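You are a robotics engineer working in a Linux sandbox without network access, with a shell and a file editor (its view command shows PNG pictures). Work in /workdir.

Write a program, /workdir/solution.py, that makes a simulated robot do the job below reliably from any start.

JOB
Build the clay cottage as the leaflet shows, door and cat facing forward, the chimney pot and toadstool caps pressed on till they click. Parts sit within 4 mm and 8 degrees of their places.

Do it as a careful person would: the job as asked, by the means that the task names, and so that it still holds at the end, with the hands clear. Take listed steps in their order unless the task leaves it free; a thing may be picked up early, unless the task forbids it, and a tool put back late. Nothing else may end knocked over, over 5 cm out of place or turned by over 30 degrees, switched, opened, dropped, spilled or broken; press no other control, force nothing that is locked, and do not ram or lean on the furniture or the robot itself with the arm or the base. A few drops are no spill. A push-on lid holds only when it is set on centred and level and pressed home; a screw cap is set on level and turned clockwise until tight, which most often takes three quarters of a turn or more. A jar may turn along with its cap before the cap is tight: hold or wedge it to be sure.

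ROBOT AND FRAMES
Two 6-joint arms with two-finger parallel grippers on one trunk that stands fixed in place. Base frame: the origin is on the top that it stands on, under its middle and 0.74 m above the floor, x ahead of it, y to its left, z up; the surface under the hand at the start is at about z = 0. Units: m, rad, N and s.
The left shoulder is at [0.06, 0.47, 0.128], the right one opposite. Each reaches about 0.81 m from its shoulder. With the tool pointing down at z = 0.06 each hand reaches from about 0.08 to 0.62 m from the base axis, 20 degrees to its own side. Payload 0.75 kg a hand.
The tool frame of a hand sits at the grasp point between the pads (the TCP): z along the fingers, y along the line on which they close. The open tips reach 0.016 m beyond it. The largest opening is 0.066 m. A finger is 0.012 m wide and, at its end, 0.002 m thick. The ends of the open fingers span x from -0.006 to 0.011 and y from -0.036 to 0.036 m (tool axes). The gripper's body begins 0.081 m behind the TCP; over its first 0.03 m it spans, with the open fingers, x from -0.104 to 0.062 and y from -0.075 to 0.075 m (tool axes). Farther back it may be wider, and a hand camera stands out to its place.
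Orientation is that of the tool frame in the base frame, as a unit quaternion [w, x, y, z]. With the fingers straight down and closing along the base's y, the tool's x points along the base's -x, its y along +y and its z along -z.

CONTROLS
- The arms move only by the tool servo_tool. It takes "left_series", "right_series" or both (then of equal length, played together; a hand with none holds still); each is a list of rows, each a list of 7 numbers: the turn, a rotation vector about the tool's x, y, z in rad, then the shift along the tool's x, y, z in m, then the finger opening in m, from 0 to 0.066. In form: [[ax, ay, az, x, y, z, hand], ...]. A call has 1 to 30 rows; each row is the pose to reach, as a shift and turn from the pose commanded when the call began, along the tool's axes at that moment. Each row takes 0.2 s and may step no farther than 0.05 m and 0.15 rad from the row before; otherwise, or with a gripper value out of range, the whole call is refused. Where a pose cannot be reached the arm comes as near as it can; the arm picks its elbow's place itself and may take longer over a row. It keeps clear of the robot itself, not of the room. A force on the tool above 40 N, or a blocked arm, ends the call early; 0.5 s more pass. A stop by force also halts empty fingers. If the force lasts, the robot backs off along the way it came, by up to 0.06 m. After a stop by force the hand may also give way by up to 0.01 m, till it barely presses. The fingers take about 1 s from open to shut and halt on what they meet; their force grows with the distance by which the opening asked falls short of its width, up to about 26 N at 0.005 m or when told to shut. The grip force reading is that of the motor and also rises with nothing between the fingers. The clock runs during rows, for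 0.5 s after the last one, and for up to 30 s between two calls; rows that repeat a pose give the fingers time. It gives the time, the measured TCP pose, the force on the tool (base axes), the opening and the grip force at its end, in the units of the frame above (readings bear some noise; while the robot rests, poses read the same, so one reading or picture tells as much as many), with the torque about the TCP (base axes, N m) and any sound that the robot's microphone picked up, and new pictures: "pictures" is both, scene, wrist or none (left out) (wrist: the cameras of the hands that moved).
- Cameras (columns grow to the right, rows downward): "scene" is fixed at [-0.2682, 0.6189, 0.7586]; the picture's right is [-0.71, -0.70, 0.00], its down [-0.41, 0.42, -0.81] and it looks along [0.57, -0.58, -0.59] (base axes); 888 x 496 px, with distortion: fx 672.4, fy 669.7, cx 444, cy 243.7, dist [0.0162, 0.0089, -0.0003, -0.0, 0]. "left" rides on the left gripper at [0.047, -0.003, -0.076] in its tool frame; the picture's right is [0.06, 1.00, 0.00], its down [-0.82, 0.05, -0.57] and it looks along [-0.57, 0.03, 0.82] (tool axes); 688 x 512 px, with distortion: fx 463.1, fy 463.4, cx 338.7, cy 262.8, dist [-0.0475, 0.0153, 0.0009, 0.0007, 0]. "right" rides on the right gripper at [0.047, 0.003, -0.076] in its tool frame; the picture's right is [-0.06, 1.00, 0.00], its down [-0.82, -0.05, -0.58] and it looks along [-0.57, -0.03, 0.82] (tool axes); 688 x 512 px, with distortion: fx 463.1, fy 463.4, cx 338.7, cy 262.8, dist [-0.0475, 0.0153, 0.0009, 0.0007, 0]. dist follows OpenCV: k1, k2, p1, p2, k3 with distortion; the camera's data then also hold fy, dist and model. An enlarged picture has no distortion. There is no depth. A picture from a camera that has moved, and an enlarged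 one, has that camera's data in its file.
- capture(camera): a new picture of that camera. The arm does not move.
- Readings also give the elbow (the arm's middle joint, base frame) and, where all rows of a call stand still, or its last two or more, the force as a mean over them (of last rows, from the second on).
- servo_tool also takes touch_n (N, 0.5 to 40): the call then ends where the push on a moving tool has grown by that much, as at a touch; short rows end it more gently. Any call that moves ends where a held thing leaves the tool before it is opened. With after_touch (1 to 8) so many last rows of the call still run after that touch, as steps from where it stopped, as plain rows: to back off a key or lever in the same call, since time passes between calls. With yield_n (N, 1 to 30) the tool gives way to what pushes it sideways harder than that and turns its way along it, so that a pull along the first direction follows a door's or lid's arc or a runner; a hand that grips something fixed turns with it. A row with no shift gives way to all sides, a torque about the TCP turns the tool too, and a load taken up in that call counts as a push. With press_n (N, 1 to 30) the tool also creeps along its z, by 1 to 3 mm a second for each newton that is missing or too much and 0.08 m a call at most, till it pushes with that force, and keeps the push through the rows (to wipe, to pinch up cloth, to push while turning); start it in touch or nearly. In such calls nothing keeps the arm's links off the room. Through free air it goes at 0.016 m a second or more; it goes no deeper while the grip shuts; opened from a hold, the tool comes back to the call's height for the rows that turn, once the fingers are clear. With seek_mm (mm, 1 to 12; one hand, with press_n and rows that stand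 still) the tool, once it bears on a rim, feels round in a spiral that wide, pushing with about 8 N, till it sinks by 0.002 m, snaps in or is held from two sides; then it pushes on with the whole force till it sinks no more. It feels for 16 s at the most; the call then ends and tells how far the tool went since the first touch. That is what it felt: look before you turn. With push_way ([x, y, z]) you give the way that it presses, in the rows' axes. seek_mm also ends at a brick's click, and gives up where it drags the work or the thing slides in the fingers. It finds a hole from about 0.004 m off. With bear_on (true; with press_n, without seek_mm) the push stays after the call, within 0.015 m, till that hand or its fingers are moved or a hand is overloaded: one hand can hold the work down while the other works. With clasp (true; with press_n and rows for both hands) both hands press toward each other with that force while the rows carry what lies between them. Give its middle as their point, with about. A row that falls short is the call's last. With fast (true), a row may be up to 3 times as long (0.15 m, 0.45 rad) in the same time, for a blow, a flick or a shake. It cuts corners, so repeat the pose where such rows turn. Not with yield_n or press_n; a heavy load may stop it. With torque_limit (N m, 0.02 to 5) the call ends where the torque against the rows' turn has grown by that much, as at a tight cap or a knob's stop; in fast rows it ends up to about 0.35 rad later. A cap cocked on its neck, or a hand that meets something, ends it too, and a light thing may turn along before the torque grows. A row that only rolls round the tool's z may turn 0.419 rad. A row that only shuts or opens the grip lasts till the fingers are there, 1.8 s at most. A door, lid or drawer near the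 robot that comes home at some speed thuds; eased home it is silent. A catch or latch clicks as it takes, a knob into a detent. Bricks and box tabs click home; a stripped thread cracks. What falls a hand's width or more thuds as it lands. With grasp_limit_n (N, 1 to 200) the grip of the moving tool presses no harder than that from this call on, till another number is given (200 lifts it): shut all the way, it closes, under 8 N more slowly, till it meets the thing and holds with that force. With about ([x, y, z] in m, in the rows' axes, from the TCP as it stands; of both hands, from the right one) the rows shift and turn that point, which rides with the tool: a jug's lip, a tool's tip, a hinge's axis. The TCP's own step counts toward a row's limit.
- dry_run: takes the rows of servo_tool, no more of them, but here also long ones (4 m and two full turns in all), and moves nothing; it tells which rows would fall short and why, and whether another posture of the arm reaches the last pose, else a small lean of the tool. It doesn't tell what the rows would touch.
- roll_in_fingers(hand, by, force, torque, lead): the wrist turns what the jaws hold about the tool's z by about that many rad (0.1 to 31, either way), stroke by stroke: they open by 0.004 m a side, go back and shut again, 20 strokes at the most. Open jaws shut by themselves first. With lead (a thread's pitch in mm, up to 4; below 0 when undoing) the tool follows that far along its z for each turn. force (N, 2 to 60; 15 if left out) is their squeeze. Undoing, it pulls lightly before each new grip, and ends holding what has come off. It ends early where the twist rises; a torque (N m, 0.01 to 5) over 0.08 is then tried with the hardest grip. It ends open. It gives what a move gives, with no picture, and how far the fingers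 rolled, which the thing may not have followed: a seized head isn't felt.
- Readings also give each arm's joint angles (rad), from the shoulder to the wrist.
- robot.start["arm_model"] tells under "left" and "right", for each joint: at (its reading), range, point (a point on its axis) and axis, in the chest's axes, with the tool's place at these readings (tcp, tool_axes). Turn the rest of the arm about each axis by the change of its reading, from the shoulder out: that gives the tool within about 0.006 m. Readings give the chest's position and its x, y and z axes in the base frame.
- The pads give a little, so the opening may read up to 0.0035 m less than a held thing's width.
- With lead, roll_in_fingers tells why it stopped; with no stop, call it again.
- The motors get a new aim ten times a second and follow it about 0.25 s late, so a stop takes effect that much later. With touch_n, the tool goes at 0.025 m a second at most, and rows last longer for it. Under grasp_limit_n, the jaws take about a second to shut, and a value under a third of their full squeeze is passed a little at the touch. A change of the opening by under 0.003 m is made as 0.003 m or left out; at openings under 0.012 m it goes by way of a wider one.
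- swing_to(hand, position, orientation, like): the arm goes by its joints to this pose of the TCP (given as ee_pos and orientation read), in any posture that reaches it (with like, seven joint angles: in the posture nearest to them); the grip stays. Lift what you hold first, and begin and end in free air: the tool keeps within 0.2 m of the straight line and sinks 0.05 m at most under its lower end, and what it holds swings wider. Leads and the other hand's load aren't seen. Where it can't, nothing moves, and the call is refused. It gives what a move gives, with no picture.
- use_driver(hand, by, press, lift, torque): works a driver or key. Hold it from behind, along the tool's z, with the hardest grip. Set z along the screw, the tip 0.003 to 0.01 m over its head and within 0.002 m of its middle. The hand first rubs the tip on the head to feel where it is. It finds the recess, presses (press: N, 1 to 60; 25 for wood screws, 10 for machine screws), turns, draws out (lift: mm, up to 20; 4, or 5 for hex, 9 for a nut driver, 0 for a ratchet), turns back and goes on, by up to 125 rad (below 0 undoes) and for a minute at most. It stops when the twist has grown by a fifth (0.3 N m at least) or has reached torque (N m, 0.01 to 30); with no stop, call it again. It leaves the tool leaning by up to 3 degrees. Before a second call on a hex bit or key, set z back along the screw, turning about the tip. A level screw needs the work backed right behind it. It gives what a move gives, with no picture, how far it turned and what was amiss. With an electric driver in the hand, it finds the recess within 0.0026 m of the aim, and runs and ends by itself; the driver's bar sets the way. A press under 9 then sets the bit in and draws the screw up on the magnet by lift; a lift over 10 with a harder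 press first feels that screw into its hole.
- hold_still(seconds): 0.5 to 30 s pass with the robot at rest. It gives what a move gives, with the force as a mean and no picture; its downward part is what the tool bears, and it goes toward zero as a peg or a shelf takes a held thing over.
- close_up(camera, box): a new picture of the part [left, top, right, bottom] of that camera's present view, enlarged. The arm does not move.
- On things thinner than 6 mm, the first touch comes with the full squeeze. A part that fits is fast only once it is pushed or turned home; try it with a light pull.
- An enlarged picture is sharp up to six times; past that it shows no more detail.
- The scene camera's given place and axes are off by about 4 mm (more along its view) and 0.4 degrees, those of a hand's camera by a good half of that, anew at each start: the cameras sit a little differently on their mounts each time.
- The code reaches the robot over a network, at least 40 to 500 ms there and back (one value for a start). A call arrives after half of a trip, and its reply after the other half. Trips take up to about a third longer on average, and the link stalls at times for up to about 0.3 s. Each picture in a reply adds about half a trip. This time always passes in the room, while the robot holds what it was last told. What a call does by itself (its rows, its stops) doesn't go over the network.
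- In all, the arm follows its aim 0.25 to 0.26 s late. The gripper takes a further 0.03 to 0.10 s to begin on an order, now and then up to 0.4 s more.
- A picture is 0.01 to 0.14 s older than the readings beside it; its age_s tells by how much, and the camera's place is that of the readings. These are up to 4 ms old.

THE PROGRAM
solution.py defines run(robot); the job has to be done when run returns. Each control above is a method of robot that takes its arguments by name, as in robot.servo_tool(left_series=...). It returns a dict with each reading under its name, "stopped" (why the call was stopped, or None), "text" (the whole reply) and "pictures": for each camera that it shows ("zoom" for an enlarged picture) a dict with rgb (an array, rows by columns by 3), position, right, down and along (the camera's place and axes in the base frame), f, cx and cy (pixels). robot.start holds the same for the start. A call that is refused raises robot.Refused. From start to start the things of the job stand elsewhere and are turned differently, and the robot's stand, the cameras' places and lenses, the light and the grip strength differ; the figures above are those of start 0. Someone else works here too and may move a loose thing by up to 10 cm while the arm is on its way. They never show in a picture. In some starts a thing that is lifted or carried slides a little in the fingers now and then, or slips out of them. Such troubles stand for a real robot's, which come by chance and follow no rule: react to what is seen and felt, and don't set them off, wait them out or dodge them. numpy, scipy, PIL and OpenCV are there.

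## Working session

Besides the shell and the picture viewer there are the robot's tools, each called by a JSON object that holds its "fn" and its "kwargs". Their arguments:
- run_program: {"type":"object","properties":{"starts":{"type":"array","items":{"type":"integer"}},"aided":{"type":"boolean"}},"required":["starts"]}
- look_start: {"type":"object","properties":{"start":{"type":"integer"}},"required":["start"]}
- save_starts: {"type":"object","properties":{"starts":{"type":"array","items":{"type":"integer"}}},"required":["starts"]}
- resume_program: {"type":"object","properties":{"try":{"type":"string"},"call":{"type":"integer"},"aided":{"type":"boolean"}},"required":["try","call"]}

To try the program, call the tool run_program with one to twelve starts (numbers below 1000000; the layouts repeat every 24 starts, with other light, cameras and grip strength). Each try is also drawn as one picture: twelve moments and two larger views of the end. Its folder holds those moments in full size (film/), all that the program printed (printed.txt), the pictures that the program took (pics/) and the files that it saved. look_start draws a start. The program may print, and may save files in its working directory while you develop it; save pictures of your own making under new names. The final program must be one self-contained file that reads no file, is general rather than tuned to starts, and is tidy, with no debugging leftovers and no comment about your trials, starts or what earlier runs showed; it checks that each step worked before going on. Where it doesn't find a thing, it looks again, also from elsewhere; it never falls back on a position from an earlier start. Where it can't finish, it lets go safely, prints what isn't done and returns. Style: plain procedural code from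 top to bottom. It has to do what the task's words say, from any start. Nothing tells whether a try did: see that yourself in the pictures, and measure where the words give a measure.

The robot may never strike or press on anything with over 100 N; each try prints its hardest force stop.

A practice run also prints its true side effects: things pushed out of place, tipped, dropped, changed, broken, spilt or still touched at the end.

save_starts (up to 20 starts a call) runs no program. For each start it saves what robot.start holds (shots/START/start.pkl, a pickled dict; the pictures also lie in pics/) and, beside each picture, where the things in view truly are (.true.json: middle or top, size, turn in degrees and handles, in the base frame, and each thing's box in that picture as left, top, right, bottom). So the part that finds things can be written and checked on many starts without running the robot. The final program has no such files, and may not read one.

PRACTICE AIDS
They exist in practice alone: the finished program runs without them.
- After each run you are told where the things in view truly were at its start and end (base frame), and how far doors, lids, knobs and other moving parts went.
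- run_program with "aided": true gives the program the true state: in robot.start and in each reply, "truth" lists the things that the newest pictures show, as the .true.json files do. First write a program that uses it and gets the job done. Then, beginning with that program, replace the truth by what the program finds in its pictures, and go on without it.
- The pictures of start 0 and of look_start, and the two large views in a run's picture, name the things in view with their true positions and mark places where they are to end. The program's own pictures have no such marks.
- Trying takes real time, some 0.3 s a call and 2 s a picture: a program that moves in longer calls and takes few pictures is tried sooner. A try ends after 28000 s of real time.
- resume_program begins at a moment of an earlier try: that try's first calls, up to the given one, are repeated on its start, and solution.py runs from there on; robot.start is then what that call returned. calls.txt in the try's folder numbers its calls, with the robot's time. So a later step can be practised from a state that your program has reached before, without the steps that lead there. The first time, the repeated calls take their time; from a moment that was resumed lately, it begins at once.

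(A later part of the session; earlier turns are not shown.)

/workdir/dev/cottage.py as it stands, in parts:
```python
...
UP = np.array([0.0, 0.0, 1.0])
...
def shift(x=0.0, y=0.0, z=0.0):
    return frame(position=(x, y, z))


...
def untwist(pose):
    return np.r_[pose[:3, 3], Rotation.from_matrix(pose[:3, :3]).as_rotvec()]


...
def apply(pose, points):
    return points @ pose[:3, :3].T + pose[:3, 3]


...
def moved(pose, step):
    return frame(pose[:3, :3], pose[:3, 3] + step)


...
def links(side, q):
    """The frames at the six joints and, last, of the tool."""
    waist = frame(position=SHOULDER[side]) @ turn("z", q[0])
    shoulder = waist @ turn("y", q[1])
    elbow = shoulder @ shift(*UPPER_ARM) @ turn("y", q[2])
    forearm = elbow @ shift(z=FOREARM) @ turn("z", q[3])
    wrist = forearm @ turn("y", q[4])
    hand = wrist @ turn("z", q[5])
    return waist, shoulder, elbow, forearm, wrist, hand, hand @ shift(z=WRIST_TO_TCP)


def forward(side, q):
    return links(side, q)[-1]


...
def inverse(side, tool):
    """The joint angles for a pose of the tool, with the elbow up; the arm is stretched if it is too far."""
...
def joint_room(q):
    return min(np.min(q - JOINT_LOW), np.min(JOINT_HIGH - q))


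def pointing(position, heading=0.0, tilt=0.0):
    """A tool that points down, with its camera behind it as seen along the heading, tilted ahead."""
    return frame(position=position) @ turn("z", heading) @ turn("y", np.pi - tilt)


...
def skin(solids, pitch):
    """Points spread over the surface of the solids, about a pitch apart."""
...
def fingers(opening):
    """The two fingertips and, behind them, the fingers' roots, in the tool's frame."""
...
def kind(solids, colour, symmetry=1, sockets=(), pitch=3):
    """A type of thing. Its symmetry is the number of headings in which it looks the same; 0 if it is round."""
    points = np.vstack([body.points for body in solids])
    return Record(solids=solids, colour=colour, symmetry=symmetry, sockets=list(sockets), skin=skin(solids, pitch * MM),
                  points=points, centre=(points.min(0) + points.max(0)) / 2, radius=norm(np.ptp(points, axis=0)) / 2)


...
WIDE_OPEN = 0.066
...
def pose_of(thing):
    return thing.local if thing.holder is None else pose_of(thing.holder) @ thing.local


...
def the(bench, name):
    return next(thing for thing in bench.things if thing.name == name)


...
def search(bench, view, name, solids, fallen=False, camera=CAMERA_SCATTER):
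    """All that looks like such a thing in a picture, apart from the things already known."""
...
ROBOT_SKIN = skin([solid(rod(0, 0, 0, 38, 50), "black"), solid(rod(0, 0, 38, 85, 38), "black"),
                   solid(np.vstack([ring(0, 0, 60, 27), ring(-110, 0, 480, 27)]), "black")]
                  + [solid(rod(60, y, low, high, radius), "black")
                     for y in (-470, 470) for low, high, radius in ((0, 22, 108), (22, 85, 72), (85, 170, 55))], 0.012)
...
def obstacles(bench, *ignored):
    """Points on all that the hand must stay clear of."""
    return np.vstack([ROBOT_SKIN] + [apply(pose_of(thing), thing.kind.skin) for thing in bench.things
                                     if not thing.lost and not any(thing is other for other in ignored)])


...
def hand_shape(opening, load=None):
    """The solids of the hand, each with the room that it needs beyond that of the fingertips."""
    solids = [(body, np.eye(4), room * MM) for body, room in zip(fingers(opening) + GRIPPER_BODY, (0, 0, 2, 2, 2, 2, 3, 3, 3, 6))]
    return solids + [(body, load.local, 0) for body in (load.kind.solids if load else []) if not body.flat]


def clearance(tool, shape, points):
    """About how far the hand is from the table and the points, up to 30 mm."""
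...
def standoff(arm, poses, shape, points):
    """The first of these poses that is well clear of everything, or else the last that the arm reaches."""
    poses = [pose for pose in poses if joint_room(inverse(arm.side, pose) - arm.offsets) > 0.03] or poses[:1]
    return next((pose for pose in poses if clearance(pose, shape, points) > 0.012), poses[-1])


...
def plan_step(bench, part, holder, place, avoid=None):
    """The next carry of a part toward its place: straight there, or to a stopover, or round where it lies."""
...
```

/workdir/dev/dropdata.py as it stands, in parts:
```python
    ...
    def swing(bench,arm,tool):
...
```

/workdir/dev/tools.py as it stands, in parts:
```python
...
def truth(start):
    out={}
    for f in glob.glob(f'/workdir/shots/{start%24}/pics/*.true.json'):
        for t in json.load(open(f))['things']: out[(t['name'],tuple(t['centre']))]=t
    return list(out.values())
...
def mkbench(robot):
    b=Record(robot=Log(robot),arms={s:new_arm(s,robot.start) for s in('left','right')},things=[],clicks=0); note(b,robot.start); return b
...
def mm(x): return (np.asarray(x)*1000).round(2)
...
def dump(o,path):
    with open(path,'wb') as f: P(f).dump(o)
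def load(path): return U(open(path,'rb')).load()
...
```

View /workdir/v/a.png

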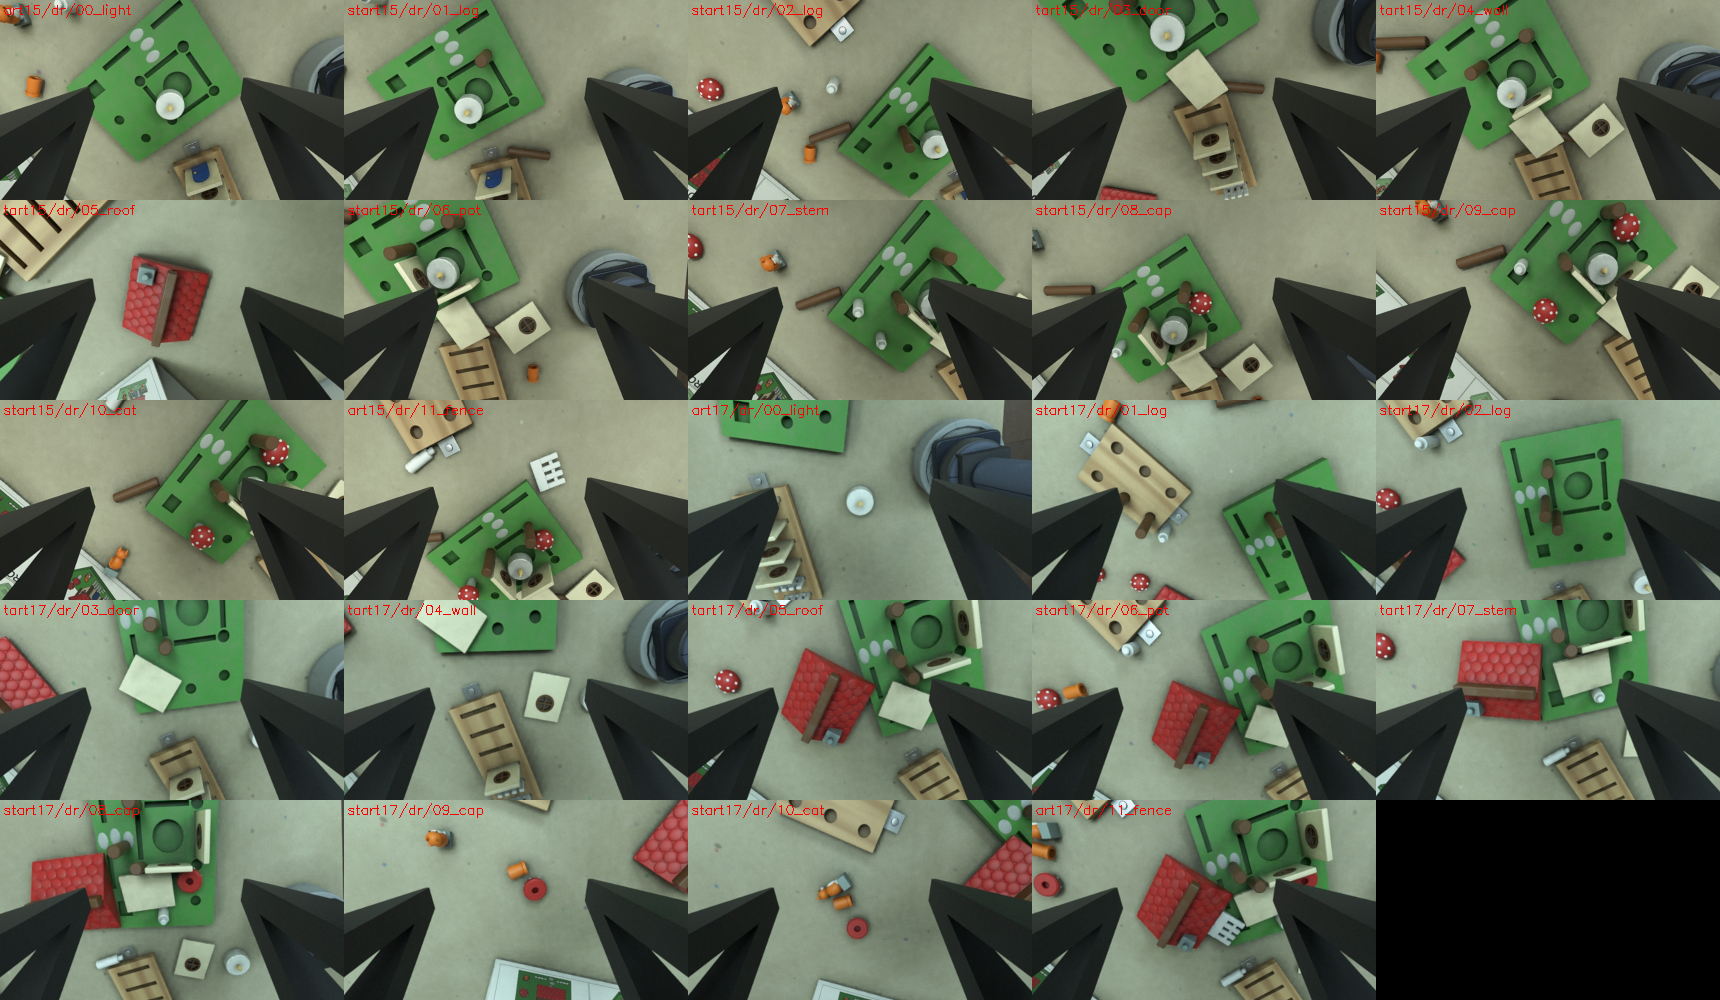

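```bash
cd /workdir; sed -n 440,520p runs/025_start17/log.txt | cut -c1-150; sed -n 463,475p runs/025_start21/log.txt; sed -n 448,480p runs/025_start21/calls.txt | cut -c1-200
```

```text
      glide #416 free by [ 1.5  2.2 11.5] miss [-1.3 -0.6 -0.8] F [0.1, 3.4, -1.4] 
      glide #417 free by [ 1.3  0.6 -7.2] miss [-0.7  0.3 -1. ] F [0.1, 1.0, 3.4] 
      glide #418 free by [  0.7  -0.3 -23.1] miss [-0.3 -0.8 -1.4] F [-0.4, 0.9, 3.0] 
   snap #419 right
    load stem True w12.6 | 0.35 [-0.  0.  0.] [ 0.1 -0.1  0. ] | 0.38 [-0.3  0.1  0.7] [ 0.1 -0.8 -0. ]
    obs lawn s0.45 n473 sh0.39 st1.3 [-0.1 -0.1 -0.3] [-0.2  0.1 -0.2] 
      glide #420 free by [ 0.5  0.6 -4.4] miss [0.1 0.7 2.6] F [-1.9, -5.2, 8.3] 
      glide #421 free by [-0.1 -0.7 -6.1] miss [0.3 2.2 5.9] F [-1.0, -2.3, 14.6] 
      glide #422 free by [-0.3 -2.2  3.1] miss [-0.3  0.6 -1.8] F [-1.1, -1.3, -3.0] 
      glide #423 free by [ 0.3 -0.6 -3.7] miss [0.  1.5 2.5] F [-1.8, -5.1, 11.5] 
      glide #424 free by [-0.  -1.5 -6. ] miss [1.5 4.7 5.8] F [-1.6, -1.6, 18.7] 
      glide #425 free by [-1.5 -4.7  3.2] miss [ 0.7 -0.2 -2.8] F [0.3, 2.5, -2.6] 
      glide #426 free by [-0.7  0.2 -2.7] miss [0.8 1.1 2.3] F [0.0, -0.6, 12.5] 
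      glide #427 free by [-0.8 -1.1 -5.8] miss [1.2 2.2 6.1] F [-1.6, -1.1, 16.3] 
      glide #428 free by [-1.2 -2.2 -2.6] miss [1.3 2.3 2.5] F [-0.5, 2.5, 12.7] 
      glide #429 free by [-1.3 -2.3 -6. ] miss [1.4 3.1 5.6] F [-0.7, -1.9, 21.6] 
      glide #430 TOUCH by [ -1.4  -3.1 -11.1] miss [ 2.3  5.9 11. ] F [-1.7, -3.8, 23.4] 
      glide #431 TOUCH by [-2.5 -6.5  3.5] miss [-0.1 -0.7 -3.5] F [0.6, 2.1, -0.4] 
      glide #432 free by [ 0.1  0.7 -2. ] miss [0.5 1.4 1.8] F [-2.6, -5.3, 14.3] 
      glide #433 free by [-0.5 -1.4 -5.3] miss [0.9 2.7 5.2] F [-1.0, -0.6, 19.1] 
      glide #434 free by [-0.9 -2.7  3.8] miss [-0.3 -2.9 -3.2] F [0.6, 0.6, 0.5] 
      glide #435 free by [ 0.3  2.9 -2.3] miss [-0.1 -0.3  1.8] F [-0.2, -0.4, 16.4] 
      glide #436 free by [ 0.1  0.3 -5.3] miss [0.5 1.9 5. ] F [-1.3, -3.0, 21.5] 
      glide #437 free by [-0.5 -1.9  4. ] miss [ 0.3  1.1 -3.5] F [1.0, 2.7, 0.5] 
      glide #438 free by [-0.3 -1.1 -2. ] miss [0.3 1.2 1.7] F [-1.9, -1.4, 16.0] 
      glide #439 free by [-0.3 -1.2 -5.2] miss [1.1 3.5 5.1] F [-1.4, -1.4, 19.3] 
      glide #440 free by [-1.1 -3.5  3.9] miss [-0.2 -1.2 -3.3] F [0.7, 4.2, -0.2] 
      glide #441 free by [ 0.2  1.2 -2.2] miss [-0.2 -0.3  1.6] F [-1.9, -0.7, 18.9] 
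      glide #442 free by [ 0.2  0.3 -5.1] miss [0.6 1.4 4.8] F [-1.9, -1.8, 18.9] 
      glide #443 TOUCH by [ -0.6  -1.4 -10.3] miss [2.  6.2 9.8] F [-1.0, -0.4, 25.3] 
      glide #444 TOUCH by [-1.7 -5.6  2. ] miss [ 0.2 -0.2 -2. ] F [0.2, 0.1, 1.5] 
   SEEK [-1.91  2.89 -1.7 ] []
   lower False
      glide #447 TOUCH by [ 0.  0. 15.] miss [-1.  -3.  -8.2] F [0.0, 1.6, -4.2] 
      glide #448 TOUCH by [ 2.8  0.  29. ] miss [-2.1 -4.1 -7.9] F [-0.3, -0.9, -3.9] 
BRING ['stem'] #448
  examine #448
   snap #451 right
   snap #452 left
    SIDE stem True [-5.7 -0.3  2.1] [-0.6 11.5  0.2] [0.18, 0.84, 0.84, 0.84, 0.88]
 plan stem right cost 2.0 grip 25.0 to lawn [72.  4.  5.] cpu 0.2
  put stem #453 t=778
   snap #455 right
    load stem True w12.4 | 0.55 [-0.1  0.   0. ] [ 0.1 -0.1  0. ] | 0.54 [-0.4  0.1  0.7] [ 0.1 -1.3 -0. ]
    obs lawn s0.51 n322 sh0.25 st0.7 [0.3 0.8 0.3] [0.4 0.2 0.1] 
      glide #456 free by [-0.3 -2.  -6. ] miss [-1.3 -1.  -3.7] F [-0.3, -5.8, -1.3] 
      glide #457 free by [ 1.3  1.  11.7] miss [-1.6 -1.8 -2.6] F [0.2, 0.5, -3.7] 
      glide #458 free by [ 1.6  1.8 -5.4] miss [-0.7 -0.8 -0.1] F [-0.7, 0.4, 2.9] 
      glide #459 free by [ 0.7  0.8 -9.9] miss [ 0.5 -1.6 -0.6] F [0.5, 0.3, 1.9] 
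      glide #460 free by [ -0.5   1.6 -19.6] miss [0.6 0.  0.6] F [0.2, 0.1, 2.7] 
   snap #461 right
    load stem True w12.4 | 0.51 [-0.  0. -0.] [ 0.2 -0.1  0. ] | 0.49 [-0.3  0.1  0.5] [ 0.1 -1.1 -0. ]
    obs lawn s0.51 n126 sh0.09 st0.5 [-0.   0.1 -0.1] [ 0.  -0.1 -0.1] 
      glide #462 free by [-0.5  0.1 -5.8] miss [0.6 0.9 0.2] F [-0.5, 1.5, 5.5] 
      glide #463 free by [-0.6 -0.9 -3.7] miss [0.6 1.3 3.5] F [-0.2, 0.2, 11.5] 
      glide #464 free by [-0.6 -1.3  5.5] miss [-1.2  0.9 -2.2] F [1.0, 1.4, -3.4] 
      glide #465 free by [ 1.2 -0.9 -3.3] miss [-0.8 -0.   0.4] F [-0.7, 2.5, 5.5] 
      glide #466 free by [ 0.8  0.  -3.9] miss [0.1 1.  3.8] F [-1.9, 0.5, 12.4] 
      glide #467 free by [-0.1 -1.   5.2] miss [-0.5 -0.5 -2.9] F [-0.3, 0.2, -4.9] 
      glide #468 free by [ 0.5  0.5 -2.6] miss [0.  0.2 0.2] F [-0.9, -1.0, 6.4] 
      glide #469 free by [-0.  -0.2 -3.7] miss [1.1 1.6 3.6] F [-1.2, 0.0, 12.5] 
      glide #470 free by [-1.1 -1.6  5.4] miss [-0.4 -0.  -2.1] F [0.6, 2.8, -4.1] 
      glide #471 free by [ 0.4  0.  -3.4] miss [-0.1 -0.   0.1] F [-0.6, -1.9, 5.9] 
      glide #472 free by [ 0.1  0.  -3.6] miss [0.2 0.5 3.5] F [-1.6, -0.1, 13.0] 
      glide #473 TOUCH by [-0.2 -0.5 -9. ] miss [0.6 0.2 1.7] F [-1.6, -1.4, 10.0] 
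      glide #474 TOUCH by [-0.6 -0.2 -4.2] miss [ 0.2 -0.5 -2.4] F [1.3, 1.8, 2.7] 
      glide #475 TOUCH by [-0.2  0.5 -0.1] miss [ 0.4 -0.8 -2.7] F [-1.1, -0.3, 1.8] 
   lower True
      glide #477 TOUCH by [-5.3  3.4 13.6] miss [ 0.9 -1.3 -4.6] F [2.0, 0.4, -4.2] 
      glide #478 TOUCH by [-12.4   8.   31.7] miss [ 1.2 -0.4 -3.2] F [0.4, 1.4, -4.3] 
   snap #480 right
    obs lawn s0.31 n403 sh0.29 st2.0 [ 0.  -0.7  0.4] [-0.1  0.6  0.1] 
    part stem s0.37 n83 sh0.57 st1.7 [0. 0. 0.] [-0.  0. -0.]
BRING ['stem'] #480
 plan stem right cost 2.2 grip 0.0 to lawn [60. 50.  5.] cpu 2.6
  pick stem #480 t=819
   snap #484 right
    obs stem s0.44 n72 sh0.84 st0.7 [-0.4 -1.1 -0.1] [ 0.  -0.1 -0.1] 
      glide #486 free by [ -0.3  -0.6 -12.2] miss [ 0.3  0.6 -0.9] F [1.2, -0.5, 1.8] 
      glide #487 free by [ -0.2  -0.6 -15.1] miss [-0.6  0.5 -0.7] F [0.8, -0.3, 2.5] 
      glide #488 free by [  0.7  -0.5 -11.3] miss [ 0.   0.2 -0.5] F [-0.4, -0.1, 1.7] 
 TROUBLE #471 there is no free way for the right hand
BRING ['cat'] #471
 plan cat right cost 5.6 grip 20.0 to lawn [ 68. -50.   5.] cpu 0.2
  pick cat #471 t=741
 TROUBLE #488 there is no free way for the right hand
BRING ['cat'] #488
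 plan cat right cost 5.6 grip 20.0 to lawn [ 68. -50.   5.] cpu 0.2
  pick cat #488 t=764
 TROUBLE #507 there is no free way for the right hand
BRING ['cat'] #507
 plan cat right cost 5.6 grip 20.0 to lawn [ 68. -50.   5.] cpu 0.1
  pick cat #507 t=788
 TROUBLE #524 there is no free way for the right hand
448 710.4 s close_up
449 712.2 s swing_to
450 713.4 s swing_to
451 714.5 s swing_to
452 715.6 s swing_to
453 717.0 s swing_to
454 718.3 s swing_to
455 719.8 s swing_to
456 721.2 s swing_to
457 722.7 s swing_to
458 724.0 s swing_to
459 725.4 s swing_to
460 726.9 s swing_to
461 728.4 s swing_to
462 729.8 s swing_to
463 731.2 s swing_to
464 732.5 s swing_to
465 733.8 s swing_to
466 735.2 s swing_to
467 736.4 s swing_to
468 737.5 s swing_to
469 738.9 s swing_to
470 740.2 s swing_to
471 741.4 s swing_to
472 744.1 s swing_to
473 745.1 s swing_to
474 746.2 s swing_to
475 747.2 s swing_to
476 748.3 s swing_to
477 749.5 s swing_to
478 750.6 s swing_to
479 752.0 s swing_to
480 753.5 s swing_to
```

```bash
cd /workdir; cat > dev/refuse.py <<'E'
from tools import *
def go(robot):
    b=mkbench(robot); arm=b.arms['right']
    arms,things=load('/workdir/runs/025_start21/st/471.pkl'); o=Record(arms=arms,things=things); cat=[t for t in things if t.name=='cat'][0]; lawn=the(o,'lawn')
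    c,h,s=plan_step(o,cat,lawn,[s for s in lawn.kind.sockets if s.holds=='cat'][0])
    planned=pose_of(cat)@c.spin@c.grip.tool
    goal=standoff(c.arm,[planned@shift(z=-back) for back in np.arange(0.04,0.12,0.01)],hand_shape(WIDE_OPEN),obstacles(o))
    print(mm(planned[:3,3]),planned[:3,2],inverse('right',planned),mm(goal[:3,3]),inverse('right',goal))
    arm.aim=arm.local
    for up in (.15,.1,.06,.03,0):
        try: swing(b,arm,moved(goal,up*UP)); print(up,'ok')
        except robot.Refused as e: print(up,e)
    r=robot.dry_run(right_series=[np.r_[np.roll(untwist(inv(arm.aim)@p),3),.066].tolist() for p in (goal,planned)]); print(r['text'])
E
cat > solution.py <<'E'
import sys; sys.path.insert(0,'/workdir/dev')
import refuse
def run(robot): refuse.go(robot)
E
python3 - <<'E'
import re,glob,numpy as np
z=[]
for f in glob.glob('/workdir/runs/02[345]*/log.txt'):
    L=open(f).read().split('\n'); input_=False; k=0
    for i,l in enumerate(L):
        if l.startswith('  put'): input_=l.split()[1]; k=0
        if l.startswith(('   lower','BRING')): input_=False
        if input_ and 'snap' in l: k+=1
        m=re.search(r'free by \[(.*?)\] miss \[(.*?)\]',l)
        if input_ and k>=2 and m and float(m.group(1).split()[2])<0: z.append((float(m.group(2).split()[2]),f[14:25],input_,l.split()[1]))
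a=np.array([x[0] for x in z]); print(len(a),np.percentile(a,[1,50,90,95,99]))
seen=set()
for x in sorted(z,reverse=True):
    if x[0]>1.8 and x[1:3] not in seen: seen.add(x[1:3]); print(x)
E
```

```text
1025 [-2.6  0.2  1.2  1.8  5.5]
(6.1, '025_start17', 'stem', '#427')
(5.4, '023_start29', 'wall', '#403')
(4.4, '025_start15', 'wall', '#260')
(4.4, '023_start3/', 'roof', '#368')
(3.7, '023_start6/', 'door', '#296')
(3.0, '023_start3/', 'pot', '#437')
(2.7, '023_start12', 'fence', '#665')
(2.6, '025_start21', 'wall', '#248')
(2.6, '023_start31', 'door', '#198')
(2.4, '024_start20', 'log', '#160')
(2.1, '025_start22', 'wall', '#743')
(2.1, '024_start19', 'wall', '#270')
(2.0, '024_start19', 'door', '#203')
(2.0, '023_start31', 'wall', '#239')
(1.9, '024_start14', 'wall', '#248')
(1.9, '023_start3/', 'wall', '#286')
(1.9, '023_start13', 'wall', '#358')
```

{"fn": "run_program", "kwargs": {"starts": [21], "aided": true}}

```text
start 21: the program ran to its end; ended at 5 s after 6 calls; force stops 0; side effects: none; picture: runs/026_start21/film.png
truly, at the start (base frame, m): cottage lawn middle [0.188, -0.143, 0.008], turned 104.0 degrees; blue door wall middle [0.265, 0.004, 0.039], turned 0.0 degrees; window wall middle [0.265, 0.039, 0.039], turned 0.0 degrees; window wall middle [0.265, 0.073, 0.039], turned 0.0 degrees; window wall middle [0.265, 0.107, 0.039], turned 0.0 degrees; corner log middle [0.246, -0.346, 0.039], turned -90.0 degrees; corner log middle [0.246, -0.39, 0.039], turned -90.0 degrees; corner log middle [0.294, -0.346, 0.039], turned -90.0 degrees; corner log middle [0.294, -0.39, 0.039], turned -90.0 degrees; cottage roof middle [0.538, 0.144, 0.028], turned 179.0 degrees; toadstool stem middle [0.368, -0.366, 0.023], turned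 172.0 degrees; toadstool stem middle [0.419, -0.471, 0.023], turned 179.0 degrees; picket fence middle [0.265, 0.175, 0.024], turned 0.0 degrees; cat figure middle [0.167, -0.393, 0.026], turned 67.0 degrees; chimney pot middle [0.385, -0.318, 0.009], turned -116.0 degrees; toadstool cap middle [0.373, -0.171, 0.009], turned 12.0 degrees
truly, at the end (base frame, m): cottage lawn middle [0.188, -0.143, 0.008], turned 104.0 degrees; battery tea light middle [0.229, 0.251, 0.018], turned -87.0 degrees; blue door wall middle [0.265, 0.004, 0.039], turned 0.0 degrees; window wall middle [0.265, 0.039, 0.039], turned 0.0 degrees; window wall middle [0.265, 0.073, 0.039], turned 0.0 degrees; window wall middle [0.265, 0.107, 0.039], turned 0.0 degrees; corner log middle [0.246, -0.346, 0.039], turned -90.0 degrees; corner log middle [0.246, -0.39, 0.039], turned -90.0 degrees; corner log middle [0.294, -0.346, 0.039], turned -90.0 degrees; corner log middle [0.294, -0.39, 0.039], turned -90.0 degrees; cottage roof middle [0.538, 0.144, 0.028], turned 179.0 degrees; toadstool stem middle [0.368, -0.366, 0.023], turned 172.0 degrees; toadstool stem middle [0.419, -0.471, 0.023], turned 179.0 degrees; picket fence middle [0.265, 0.175, 0.024], turned 0.0 degrees; picket fence middle [0.265, 0.141, 0.024], turned 0.0 degrees; cat figure middle [0.167, -0.393, 0.026], turned 67.0 degrees
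[ 173.05 -398.3    34.88] [-0.31  0.13 -0.94] [ 0.25 -0.31  2.65  0.23  1.09  0.51] [ 185.45 -403.59   72.54] [ 0.21 -0.38  2.55  0.2   1.27  0.52]
0.15 ok
0.1 ok
0.06 ok
0.03 ok
0 it found no way there; nothing moved
right hand would fall short: row 1, 2 (row 1: the arm would meet the robot's body; short by 0.027 m and 0.0 rad; no clear posture reaches the last pose from here)
```

```bash
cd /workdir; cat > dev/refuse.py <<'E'
from tools import *
def go(robot):
    b=mkbench(robot); arm=b.arms['right']; arm.aim=arm.local; rnd=np.random.default_rng(1); out=[]
    for centre,home,n in (((.06,-.47),(.28,-.42,.2),700),((0,0),(.2,-.12,.2),400)):
        swing(b,arm,pointing(home)); k=0
        while k<n:
            a=rnd.uniform(-1.0,1.9) if centre[0] else rnd.uniform(-2.0,.6); r=rnd.uniform(.07,.24) if centre[0] else rnd.uniform(.05,.2)
            p=np.r_[np.add(centre,r*np.array([np.cos(a),np.sin(a)])),rnd.uniform(.015,.16)]
            T=pointing(p,rnd.uniform(0,6.28),rnd.uniform(-.75,.75) if k%5 else rnd.uniform(0,1.2)); q=inverse('right',T)
            if joint_room(q)<.06 or norm(forward('right',q)-T)>1e-4 or abs(q[5])>2.7: continue
            w=[.066,.025][k%2]; k+=1
            rows=[np.r_[np.roll(untwist(inv(arm.aim)@forward('right',arm.q+f*(q-arm.q))),3),w].tolist() for f in (.25,.5,.75,1)]
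            try: r=robot.dry_run(right_series=rows)
            except robot.Refused as e: continue
            out.append((T,q,w,r['text']))
    print({k:v for k,v in r.items()})
    pickle.dump(out,open('/workdir/dev/self.pkl','wb'))
E
```

```text
(no output)
```

{"fn": "run_program", "kwargs": {"starts": [21]}}

```text
start 21: the program ran to its end; ended at 122 s after 1102 calls; force stops 0; side effects: none; picture: runs/027_start21/film.png
truly, at the start (base frame, m): cottage lawn middle [0.188, -0.143, 0.008], turned 104.0 degrees; blue door wall middle [0.265, 0.004, 0.039], turned 0.0 degrees; window wall middle [0.265, 0.039, 0.039], turned 0.0 degrees; window wall middle [0.265, 0.073, 0.039], turned 0.0 degrees; window wall middle [0.265, 0.107, 0.039], turned 0.0 degrees; corner log middle [0.246, -0.346, 0.039], turned -90.0 degrees; corner log middle [0.246, -0.39, 0.039], turned -90.0 degrees; corner log middle [0.294, -0.346, 0.039], turned -90.0 degrees; corner log middle [0.294, -0.39, 0.039], turned -90.0 degrees; cottage roof middle [0.538, 0.144, 0.028], turned 179.0 degrees; toadstool stem middle [0.368, -0.366, 0.023], turned 172.0 degrees; toadstool stem middle [0.419, -0.471, 0.023], turned 179.0 degrees; picket fence middle [0.265, 0.175, 0.024], turned 0.0 degrees; cat figure middle [0.167, -0.393, 0.026], turned 67.0 degrees; chimney pot middle [0.385, -0.318, 0.009], turned -116.0 degrees; toadstool cap middle [0.373, -0.171, 0.009], turned 12.0 degrees
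truly, at the end (base frame, m): cottage lawn middle [0.188, -0.143, 0.008], turned 104.0 degrees; blue door wall middle [0.265, 0.004, 0.039], turned 0.0 degrees; window wall middle [0.265, 0.039, 0.039], turned 0.0 degrees; window wall middle [0.265, 0.073, 0.039], turned 0.0 degrees; window wall middle [0.265, 0.107, 0.039], turned 0.0 degrees; corner log middle [0.246, -0.346, 0.039], turned -90.0 degrees; corner log middle [0.246, -0.39, 0.039], turned -90.0 degrees; corner log middle [0.294, -0.346, 0.039], turned -90.0 degrees; corner log middle [0.294, -0.39, 0.039], turned -90.0 degrees; cottage roof middle [0.538, 0.144, 0.028], turned 179.0 degrees; toadstool stem middle [0.368, -0.366, 0.023], turned 172.0 degrees; toadstool stem middle [0.419, -0.471, 0.023], turned 179.0 degrees; cat figure middle [0.167, -0.393, 0.026], turned 67.0 degrees; chimney pot middle [0.385, -0.318, 0.009], turned -116.0 degrees; toadstool cap middle [0.373, -0.171, 0.009], turned 12.0 degrees; toadstool cap middle [0.238, -0.522, 0.009], turned 86.0 degrees
{'stopped': None, 'text': 'every row is in reach', 'every row is in reach': '', 'pictures': {}}
```

```bash
cd /workdir; cat > /tmp/a.py <<'E'
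import sys; sys.path.insert(0,'/workdir/dev')
from tools import *
import re,collections
D=pickle.load(open('/workdir/dev/self.pkl','rb'))
print(collections.Counter(re.sub(r'[\d.]+','#',re.sub(r'short: row [\d, ]+','',d[3]))[:150] for d in D).most_common(12))
bad=np.array(['fall short' in d[3] and bool(re.search(r'short: row [\d, ]*4',d[3])) for d in D])
cl=np.array([min(clearance(d[0],hand_shape(d[2]),ROBOT_SKIN),1) for d in D])
for nm,sl in(('shoulder',slice(0,700)),('trunk',slice(700,None))):
    for lo,hi in((-1,0),(0,.005),(.005,.01),(.01,.02),(.02,.0299),(.0299,1)):
        k=(cl[sl]>lo)&(cl[sl]<=hi); print(nm,lo,hi,k.sum(),bad[sl][k].sum())
E
python3 /tmp/a.py
```

```text
[('every row is in reach', 654), ("right hand would fall (row #: the arm would meet the robot's body; short by # m and # rad; no clear posture reaches the last pose from here)", 216), ("right hand would fall (row #: the arm would meet the robot's body; short by # m and # rad; no clear posture reaches the last pose from here; it does w", 128), ('right hand would fall (row #: joint # at its end (# is at the shoulder); short by # m and # rad; another posture of the arm reaches the last pose)', 78), ("right hand would fall (row #: the arm would meet the robot's body; short by # m and # rad; another posture of the arm reaches the last pose)", 19), ('right hand would fall (row #: joint # at its end (# is at the shoulder); short by # m and # rad; no clear posture reaches the last pose from here)', 3), ('right hand would fall (row #: joint # at its end (# is at the shoulder); short by # m and # rad; no clear posture reaches the last pose from here; it ', 2)]
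shoulder -1 0 236 203
shoulder 0 0.005 47 21
shoulder 0.005 0.01 47 13
shoulder 0.01 0.02 65 26
shoulder 0.02 0.0299 46 6
shoulder 0.0299 1 259 9
trunk -1 0 127 100
trunk 0 0.005 22 10
trunk 0.005 0.01 23 7
trunk 0.01 0.02 38 15
trunk 0.02 0.0299 29 7
trunk 0.0299 1 161 29
```

```bash
cd /workdir; cat > /tmp/a.py <<'E'
import sys; sys.path.insert(0,'/workdir/dev')
from tools import *
import re
from scipy.optimize import minimize
D=pickle.load(open('/workdir/dev/self.pkl','rb'))
def lab(d):
    if 'in reach' in d[3]: return 0
    m=re.search(r'short: row ([\d, ]*)\(row (\d): (.*?); short by ([\d.]+) m',d[3])
    if 'joint' in m.group(3): return -1
    if m.group(2)=='4': return float(m.group(4))+1e-4
    return 1 if '4' in m.group(1) and 'no clear' in d[3] else -1
L=np.array([lab(d) for d in D]); T=np.array([d[0] for d in D]); W=np.array([d[2] for d in D])
def segd(P,a,b):
    t=np.clip((P-a)@(b-a)/((b-a)@(b-a)),0,1); return norm(P-a-t[...,None]*(b-a),axis=-1)
for nm,sl,c in(('shoulder',np.arange(700),np.array([.06,-.47,0])),('trunk',np.arange(700,1100),np.zeros(3))):
    k=sl[L[sl]>=0]; y=np.sign(L[k]-1e-6); print(nm,len(k),(y>0).sum())
    def margin(p,n):
        S=p[4:].reshape(n,4); P=np.einsum('nij,sj->nsi',T[k,:3,:3],S[:,:3])+T[k,None,:3,3]
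        return (segd(P,c+[0,0,p[0]],c+[p[2],p[3],p[1]])-S[:,3]).min(1)
    rnd=np.random.default_rng(0)
    for n in (1,2,3,4):
        best=None
        for it in range(5):
            p0=np.r_[0,.15,0,0,np.c_[rnd.normal(0,.03,(n,2)),rnd.uniform(-.15,0,n),np.full(n,.13)].ravel()]
            r=minimize(lambda p:np.logaddexp(0,y*margin(p,n)/.003).sum()+50*np.sum((p-p0)**2),p0,method='BFGS',options=dict(maxiter=150))
            if best is None or r.fun<best.fun: best=r
        m=margin(best.x,n); print(n,'loss %.0f'%best.fun,'err',(y*m>0).sum(),'worst miss',mm(np.sort(m[y>0])[-4:]),mm(best.x).round())
E
python3 /tmp/a.py
```

```text
shoulder 678 256
1 loss 96 err 34 worst miss [12.02 14.98 15.38 17.96] [ 26.  32.   4.  -6.  -8.  -0. -62. 180.]
2 loss 68 err 26 worst miss [ 5.79  6.   10.2  23.2 ] [  34.   99. -116.  -58.   -8.   13.  -68.  174.   -0.  -44.  -48.  147.]
3 loss 64 err 25 worst miss [ 6.22  7.08  7.43 22.73] [  33.   53.  -32.  -16.  -59.   13. -104.  143.   -6.   14.  -64.  172.    1.  -45.  -46.  146.]
4 loss 63 err 26 worst miss [ 6.65  6.78  6.89 22.84] [ 32.  55. -36. -18.  39.  11. -95. 140.   2. -46. -45. 145.  -7.  15. -59. 170. -81.  16. -97. 126.]
trunk 328 96
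1 loss 90 err 24 worst miss [ 9.18 20.87 24.73 73.33] [-36. 162. -82.  32. -17. -12. -82. 152.]
2 loss 64 err 21 worst miss [ 7.56  7.6  17.2  20.95] [ 48. 167. -55.   8. -17. -10. -82. 120. 151. -31.  68.  10.]
3 loss 52 err 15 worst miss [ 6.15  9.51 11.31 59.04] [-136.  214. -101.   58.  -30.  -29. -126.  168.   13.   59.  -57.  107.   -5.   -7.  -16.  133.]
4 loss 26 err 9 worst miss [-0.56  1.49  1.58 10.83] [  26.  222.  -61.   22.   11.   43.  -46.   72.  -30.  -24. -122.  118.  137.  -34.   84.    9.  -10.   -8.  -23.   86.]
```

```bash
cd /workdir; cat >> /tmp/a.py <<'E'
E
cat > /tmp/b.py <<'E'
exec(open('/tmp/a.py').read().split('for nm,sl')[0])
SK={w:skin(fingers(w)+GRIPPER_BODY,.012) for w in(.066,.025)}
n=min(len(s) for s in SK.values())
P=np.array([apply(t,SK[w][:n] if len(SK[w])==n else SK[w][np.linspace(0,len(SK[w])-1,n).astype(int)]) for t,w in zip(T,W)])
def cyl(Q,R,H):
    a=np.hypot(Q[...,0],Q[...,1])-R; b=Q[...,2]-H
    return np.where((a>0)&(b>0),np.hypot(a,b),np.maximum(a,b))
def box(Q,x0,x1,y,H):
    d=np.stack([np.maximum(Q[...,0]-x1,x0-Q[...,0]),abs(Q[...,1])-y,Q[...,2]-H],-1)
    return norm(np.maximum(d,0),axis=-1)+np.minimum(d.max(-1),0)
k=np.arange(700)[L[:700]>=0]; y=np.sign(L[k]-1e-6); Q=P[k]-[.06,-.47,0]
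models={'cyl':(lambda p:cyl(Q,p[0],p[1]).min(1)-p[2],[.09,.08,.02]),'2cyl':(lambda p:np.minimum(cyl(Q,p[0],p[1]),cyl(Q,p[3],p[4])).min(1)-p[2],[.1,.03,.02,.06,.15]),
 'box':(lambda p:box(Q,*p[:4]).min(1)-p[4],[-.1,.08,.08,.08,.02]),'ball':(lambda p:norm(Q-p[:3],axis=-1).min(1)-p[3],[0,0,.03,.11])}
for nm,(f,p0) in models.items():
    r=minimize(lambda p:np.logaddexp(0,y*f(p)/.003).sum(),p0,method='Nelder-Mead',options=dict(maxfev=400)); m=f(r.x)
    print(nm,'loss %.0f'%r.fun,'err',(y*m>0).sum(),'worst miss',mm(np.sort(m[y>0])[-4:]),mm(np.sort(m[y<0])[:4]),mm(r.x).round())
k=700+np.arange(400)[L[700:]>=0]; y=np.sign(L[k]-1e-6); Q=P[k]
models={'cyl':(lambda p:cyl(Q,p[0],p[1]).min(1)-p[2],[.05,.15,.02]),'box':(lambda p:box(Q,*p[:4]).min(1)-p[4],[-.1,.04,.04,.15,.02]),
 'cap':(lambda p:segd(Q,np.array([p[0],0,p[1]]),np.array([p[2],0,p[3]])).min(1)-p[4],[0,0,-.1,.4,.06]),
 'cap+cyl':(lambda p:np.minimum(segd(Q,np.array([p[0],0,.06]),np.array([p[1],0,.48])).min(1)-p[2],cyl(Q,p[3],p[4]).min(1)-p[5]),[0,-.11,.05,.05,.08,.02])}
for nm,(f,p0) in models.items():
    r=minimize(lambda p:np.logaddexp(0,y*f(p)/.003).sum(),p0,method='Nelder-Mead',options=dict(maxfev=500)); m=f(r.x)
    print(nm,'loss %.0f'%r.fun,'err',(y*m>0).sum(),'worst miss',mm(np.sort(m[y>0])[-4:]),mm(np.sort(m[y<0])[:4]),mm(r.x).round())
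E
python3 /tmp/b.py
```

```text
cyl loss 182 err 61 worst miss [17.62 18.32 19.96 23.68] [-19.56 -19.48 -19.3  -19.25] [132. 149. -36.]
2cyl loss 109 err 38 worst miss [11.11 13.65 15.7  17.89] [-13.66 -13.17 -12.88 -12.32] [ 78.  51.  41.  21. 113.]
box loss 133 err 46 worst miss [13.44 13.95 17.08 19.4 ] [-21.81 -17.29 -15.22 -14.66] [-41. -24. -41.   7. 158.]
ball loss 140 err 47 worst miss [14.79 16.03 20.65 21.39] [-19.2  -16.3  -15.02 -14.1 ] [ -5.  -7.  34. 114.]
cyl loss 214 err 46 worst miss [ 26.58  27.19  35.23 112.84] [-26.99 -23.98 -20.73 -16.21] [108. 223. -75.]
box loss 164 err 40 worst miss [ 20.61  24.88  33.19 108.7 ] [-18.32 -16.72 -16.32 -10.34] [-601.   15.   35.  239.  -16.]
cap loss 109 err 23 worst miss [ 11.83  13.87  23.3  108.87] [-18.   -15.5  -13.95  -8.17] [  23.   26. -103.  284.   30.]
cap+cyl loss 87 err 23 worst miss [17.79 20.89 26.14 69.07] [-15.3  -11.52  -7.31  -6.5 ] [   3. -178.   26.   49.   18.   27.]
```

```bash
cd /workdir; cat > /tmp/b.py <<'E'
exec(open('/tmp/a.py').read().split('for nm,sl')[0])
import os
k=np.arange(700)[L[:700]>=0]; y=np.sign(L[k]-1e-6); c=np.array([.06,-.47,0]); ex=(L[k]>0)&(L[k]<1); print(ex.sum(),mm(np.percentile(L[k][ex],[10,50,90])))
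R,t=T[k,:3,:3],T[k,:3,3]-c
def margin(p,n,m):
    S=p[:4*n].reshape(n,4); B=p[4*n:].reshape(m,4); P=np.einsum('nij,sj->nsi',R,S[:,:3])+t[:,None]
    d=norm(P[:,:,None]-B[None,None,:,:3],axis=-1)-S[:,3,None]-B[:,3]
    return d.reshape(len(d),-1).min(1)
rnd=np.random.default_rng(0)
for n,m in ((2,1),(4,1),(4,2),(6,2)):
    best=None
    for it in range(4):
        p0=np.r_[np.c_[rnd.normal(0,.04,(n,2)),rnd.uniform(-.13,0,n),np.full(n,.04)].ravel(),np.c_[rnd.normal(0,.02,(m,2)),np.linspace(.03,.12,m),np.full(m,.1)].ravel()]
        r=minimize(lambda p:np.logaddexp(0,y*margin(p,n,m)/.002).sum()+50*np.sum((p-p0)**2),p0,method='BFGS',options=dict(maxiter=200))
        if best is None or r.fun<best.fun: best=r
    g=margin(best.x,n,m); print(n,m,'loss %.0f'%best.fun,'err',(y*g>0).sum(),'worst',mm(np.sort(g[y>0])[-4:]),mm(np.sort(g[y<0])[:3]),'short vs depth',np.corrcoef(-g[ex],L[k][ex])[0,1]); print(mm(best.x).round().reshape(-1,4))
for i in k[np.argsort(-g*(y>0))[:3]]: print(D[i][1],D[i][3])
for s in range(24):
    o=[(round(1e3*np.hypot(t['centre'][0]-.06,t['centre'][1]+.47)),t['name'].split()[-1]) for t in truth(s)]; print(s,sorted(set(o))[:1],end='; ')
E
OMP_NUM_THREADS=1 python3 /tmp/b.py
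```

```text
175 [ 8.5 26.1 49.1]
2 1 loss 113 err 35 worst [12.41 12.82 14.24 17.26] [-12.4  -12.25 -11.42] short vs depth 0.6483795139862332
[[ -2.  34. -69.  40.]
 [ -8.  -5. -60.  57.]
 [  4.  -4.  36. 117.]]
4 1 loss 88 err 26 worst [ 8.51 12.46 15.83 19.96] [-10.41  -7.49  -6.89] short vs depth 0.6646154360527976
[[-81.  -1.  19.   8.]
 [ 92. 115. -91. -21.]
 [ -0. -37. -47.  73.]
 [ -8.  14. -68.  98.]
 [ -1.  -6.  36.  79.]]
4 2 loss 64 err 20 worst [ 5.67  6.16 15.2  18.53] [-8.43 -6.35 -5.7 ] short vs depth 0.6791572404064278
[[   1.  -39.  -37.   12.]
 [  -0.   24.  -59.   32.]
 [ -14.   11.  -42.   27.]
 [ -13.  -36. -146.   50.]
 [  -4.   -7.   33.  135.]
 [  -4.    0.   84.   25.]]
6 2 loss 50 err 19 worst [ 3.97  4.1   5.1  17.81] [-6.55 -5.78 -3.79] short vs depth 0.6561940980792383
[[ -59.   14.  -29.   14.]
 [ -15.    3. -131.   76.]
 [  -6.  -56. -100.   48.]
 [  13.   35.   33.  -17.]
 [   2.   27.  -59.   54.]
 [   2.  -41.  -36.   34.]
 [   2.   -5.   31.  108.]
 [  -9.  -16.  102.   60.]]
[ 0.35 -0.26  2.44  0.17  1.49  0.27] right hand would fall short: row 4 (row 4: the arm would meet the robot's body; short by 0.012 m and 0.035 rad; no clear posture reaches the last pose from here; it does with the tool turned by [-0.227, 0.0, 0.14] rad about the base axes)
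[ 0.85 -0.58  2.6  -0.01  1.13  1.39] right hand would fall short: row 4 (row 4: the arm would meet the robot's body; short by 0.004 m and 0.017 rad; no clear posture reaches the last pose from here; it does with the tool turned by [-0.227, 0.14, 0.0] rad about the base axes)
[-0.4  -1.05  2.73  0.61  1.86 -2.1 ] right hand would fall short: row 4 (row 4: the arm would meet the robot's body; short by 0.034 m and 0.419 rad; no clear posture reaches the last pose from here; it does with the tool turned by [-0.262, -0.052, 0.0] rad about the base axes)
0 [(158, 'log')]; 1 [(188, 'log')]; 2 [(188, 'log')]; 3 [(218, 'figure')]; 4 [(188, 'log')]; 5 [(188, 'log')]; 6 [(188, 'log')]; 7 [(227, 'log')]; 8 [(139, 'log')]; 9 [(188, 'log')]; 10 [(188, 'log')]; 11 [(169, 'pot')]; 12 [(158, 'log')]; 13 [(202, 'log')]; 14 [(188, 'log')]; 15 [(188, 'log')]; 16 [(158, 'stem')]; 17 [(202, 'log')]; 18 [(133, 'stem')]; 19 [(130, 'stem')]; 20 [(158, 'log')]; 21 [(132, 'figure')]; 22 [(188, 'log')]; 23 [(164, 'stem')]; 
```

```bash
cd /workdir; cat > /tmp/b.py <<'E'
exec(open('/tmp/a.py').read().split('for nm,sl')[0])
G=np.array([[.06,-.47,.03,.18],[0,0,.048,.12],[-.055,0,.167,.12]])
pt=np.einsum('nij,j->ni',T[:,:3,:3],[-.01,0,-.065])+T[:,:3,3]
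room=(norm(pt[:,None]-G[:,:3],axis=2)-G[:,3]).min(1)
cl=np.array([clearance(d[0],hand_shape(d[2]),ROBOT_SKIN) for d in D])
for nm,sl in(('shoulder',np.arange(700)),('trunk',np.arange(700,1100))):
    sl=sl[(L[sl]>=0)&(cl[sl]>.002)]
    print(nm,[(lo,int(((room[sl]>lo/1e3)&(room[sl]<=hi/1e3)).sum()),int(((room[sl]>lo/1e3)&(room[sl]<=hi/1e3)&(L[sl]>0)).sum())) for lo,hi in zip([-99,-20,-10,-5,0,5,10,20,40],[-20,-10,-5,0,5,10,20,40,999])])
E
python3 /tmp/b.py; grep "plan stem" runs/024_start18/log.txt
```

```text
shoulder [(-99, 2, 2), (-20, 17, 15), (-10, 10, 8), (-5, 12, 9), (0, 11, 4), (5, 11, 7), (10, 25, 4), (20, 92, 1), (40, 250, 0)]
trunk [(-99, 1, 0), (-20, 0, 0), (-10, 2, 1), (-5, 3, 2), (0, 5, 1), (5, 3, 1), (10, 12, 1), (20, 43, 1), (40, 142, 1)]
 plan stem right cost 4.0 grip 10.0 to lawn [72.  4.  5.] cpu 8.2
 plan stem right cost 4.1 grip 10.0 to lawn [72.  4.  5.] cpu 8.4
 plan stem right cost 3.8 grip 10.0 to lawn [72.  4.  5.] cpu 7.8
 plan stem right cost 4.1 grip 10.0 to lawn [72.  4.  5.] cpu 5.4
 plan stem right cost 3.7 grip 20.0 to lawn [72.  4.  5.] cpu 5.5
 plan stem right cost 3.7 grip 10.0 to lawn [60. 50.  5.] cpu 5.6
 plan stem right cost 3.7 grip 10.0 to lawn [60. 50.  5.] cpu 5.6
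 plan stem right cost 3.7 grip 10.0 to lawn [60. 50.  5.] cpu 5.8
```

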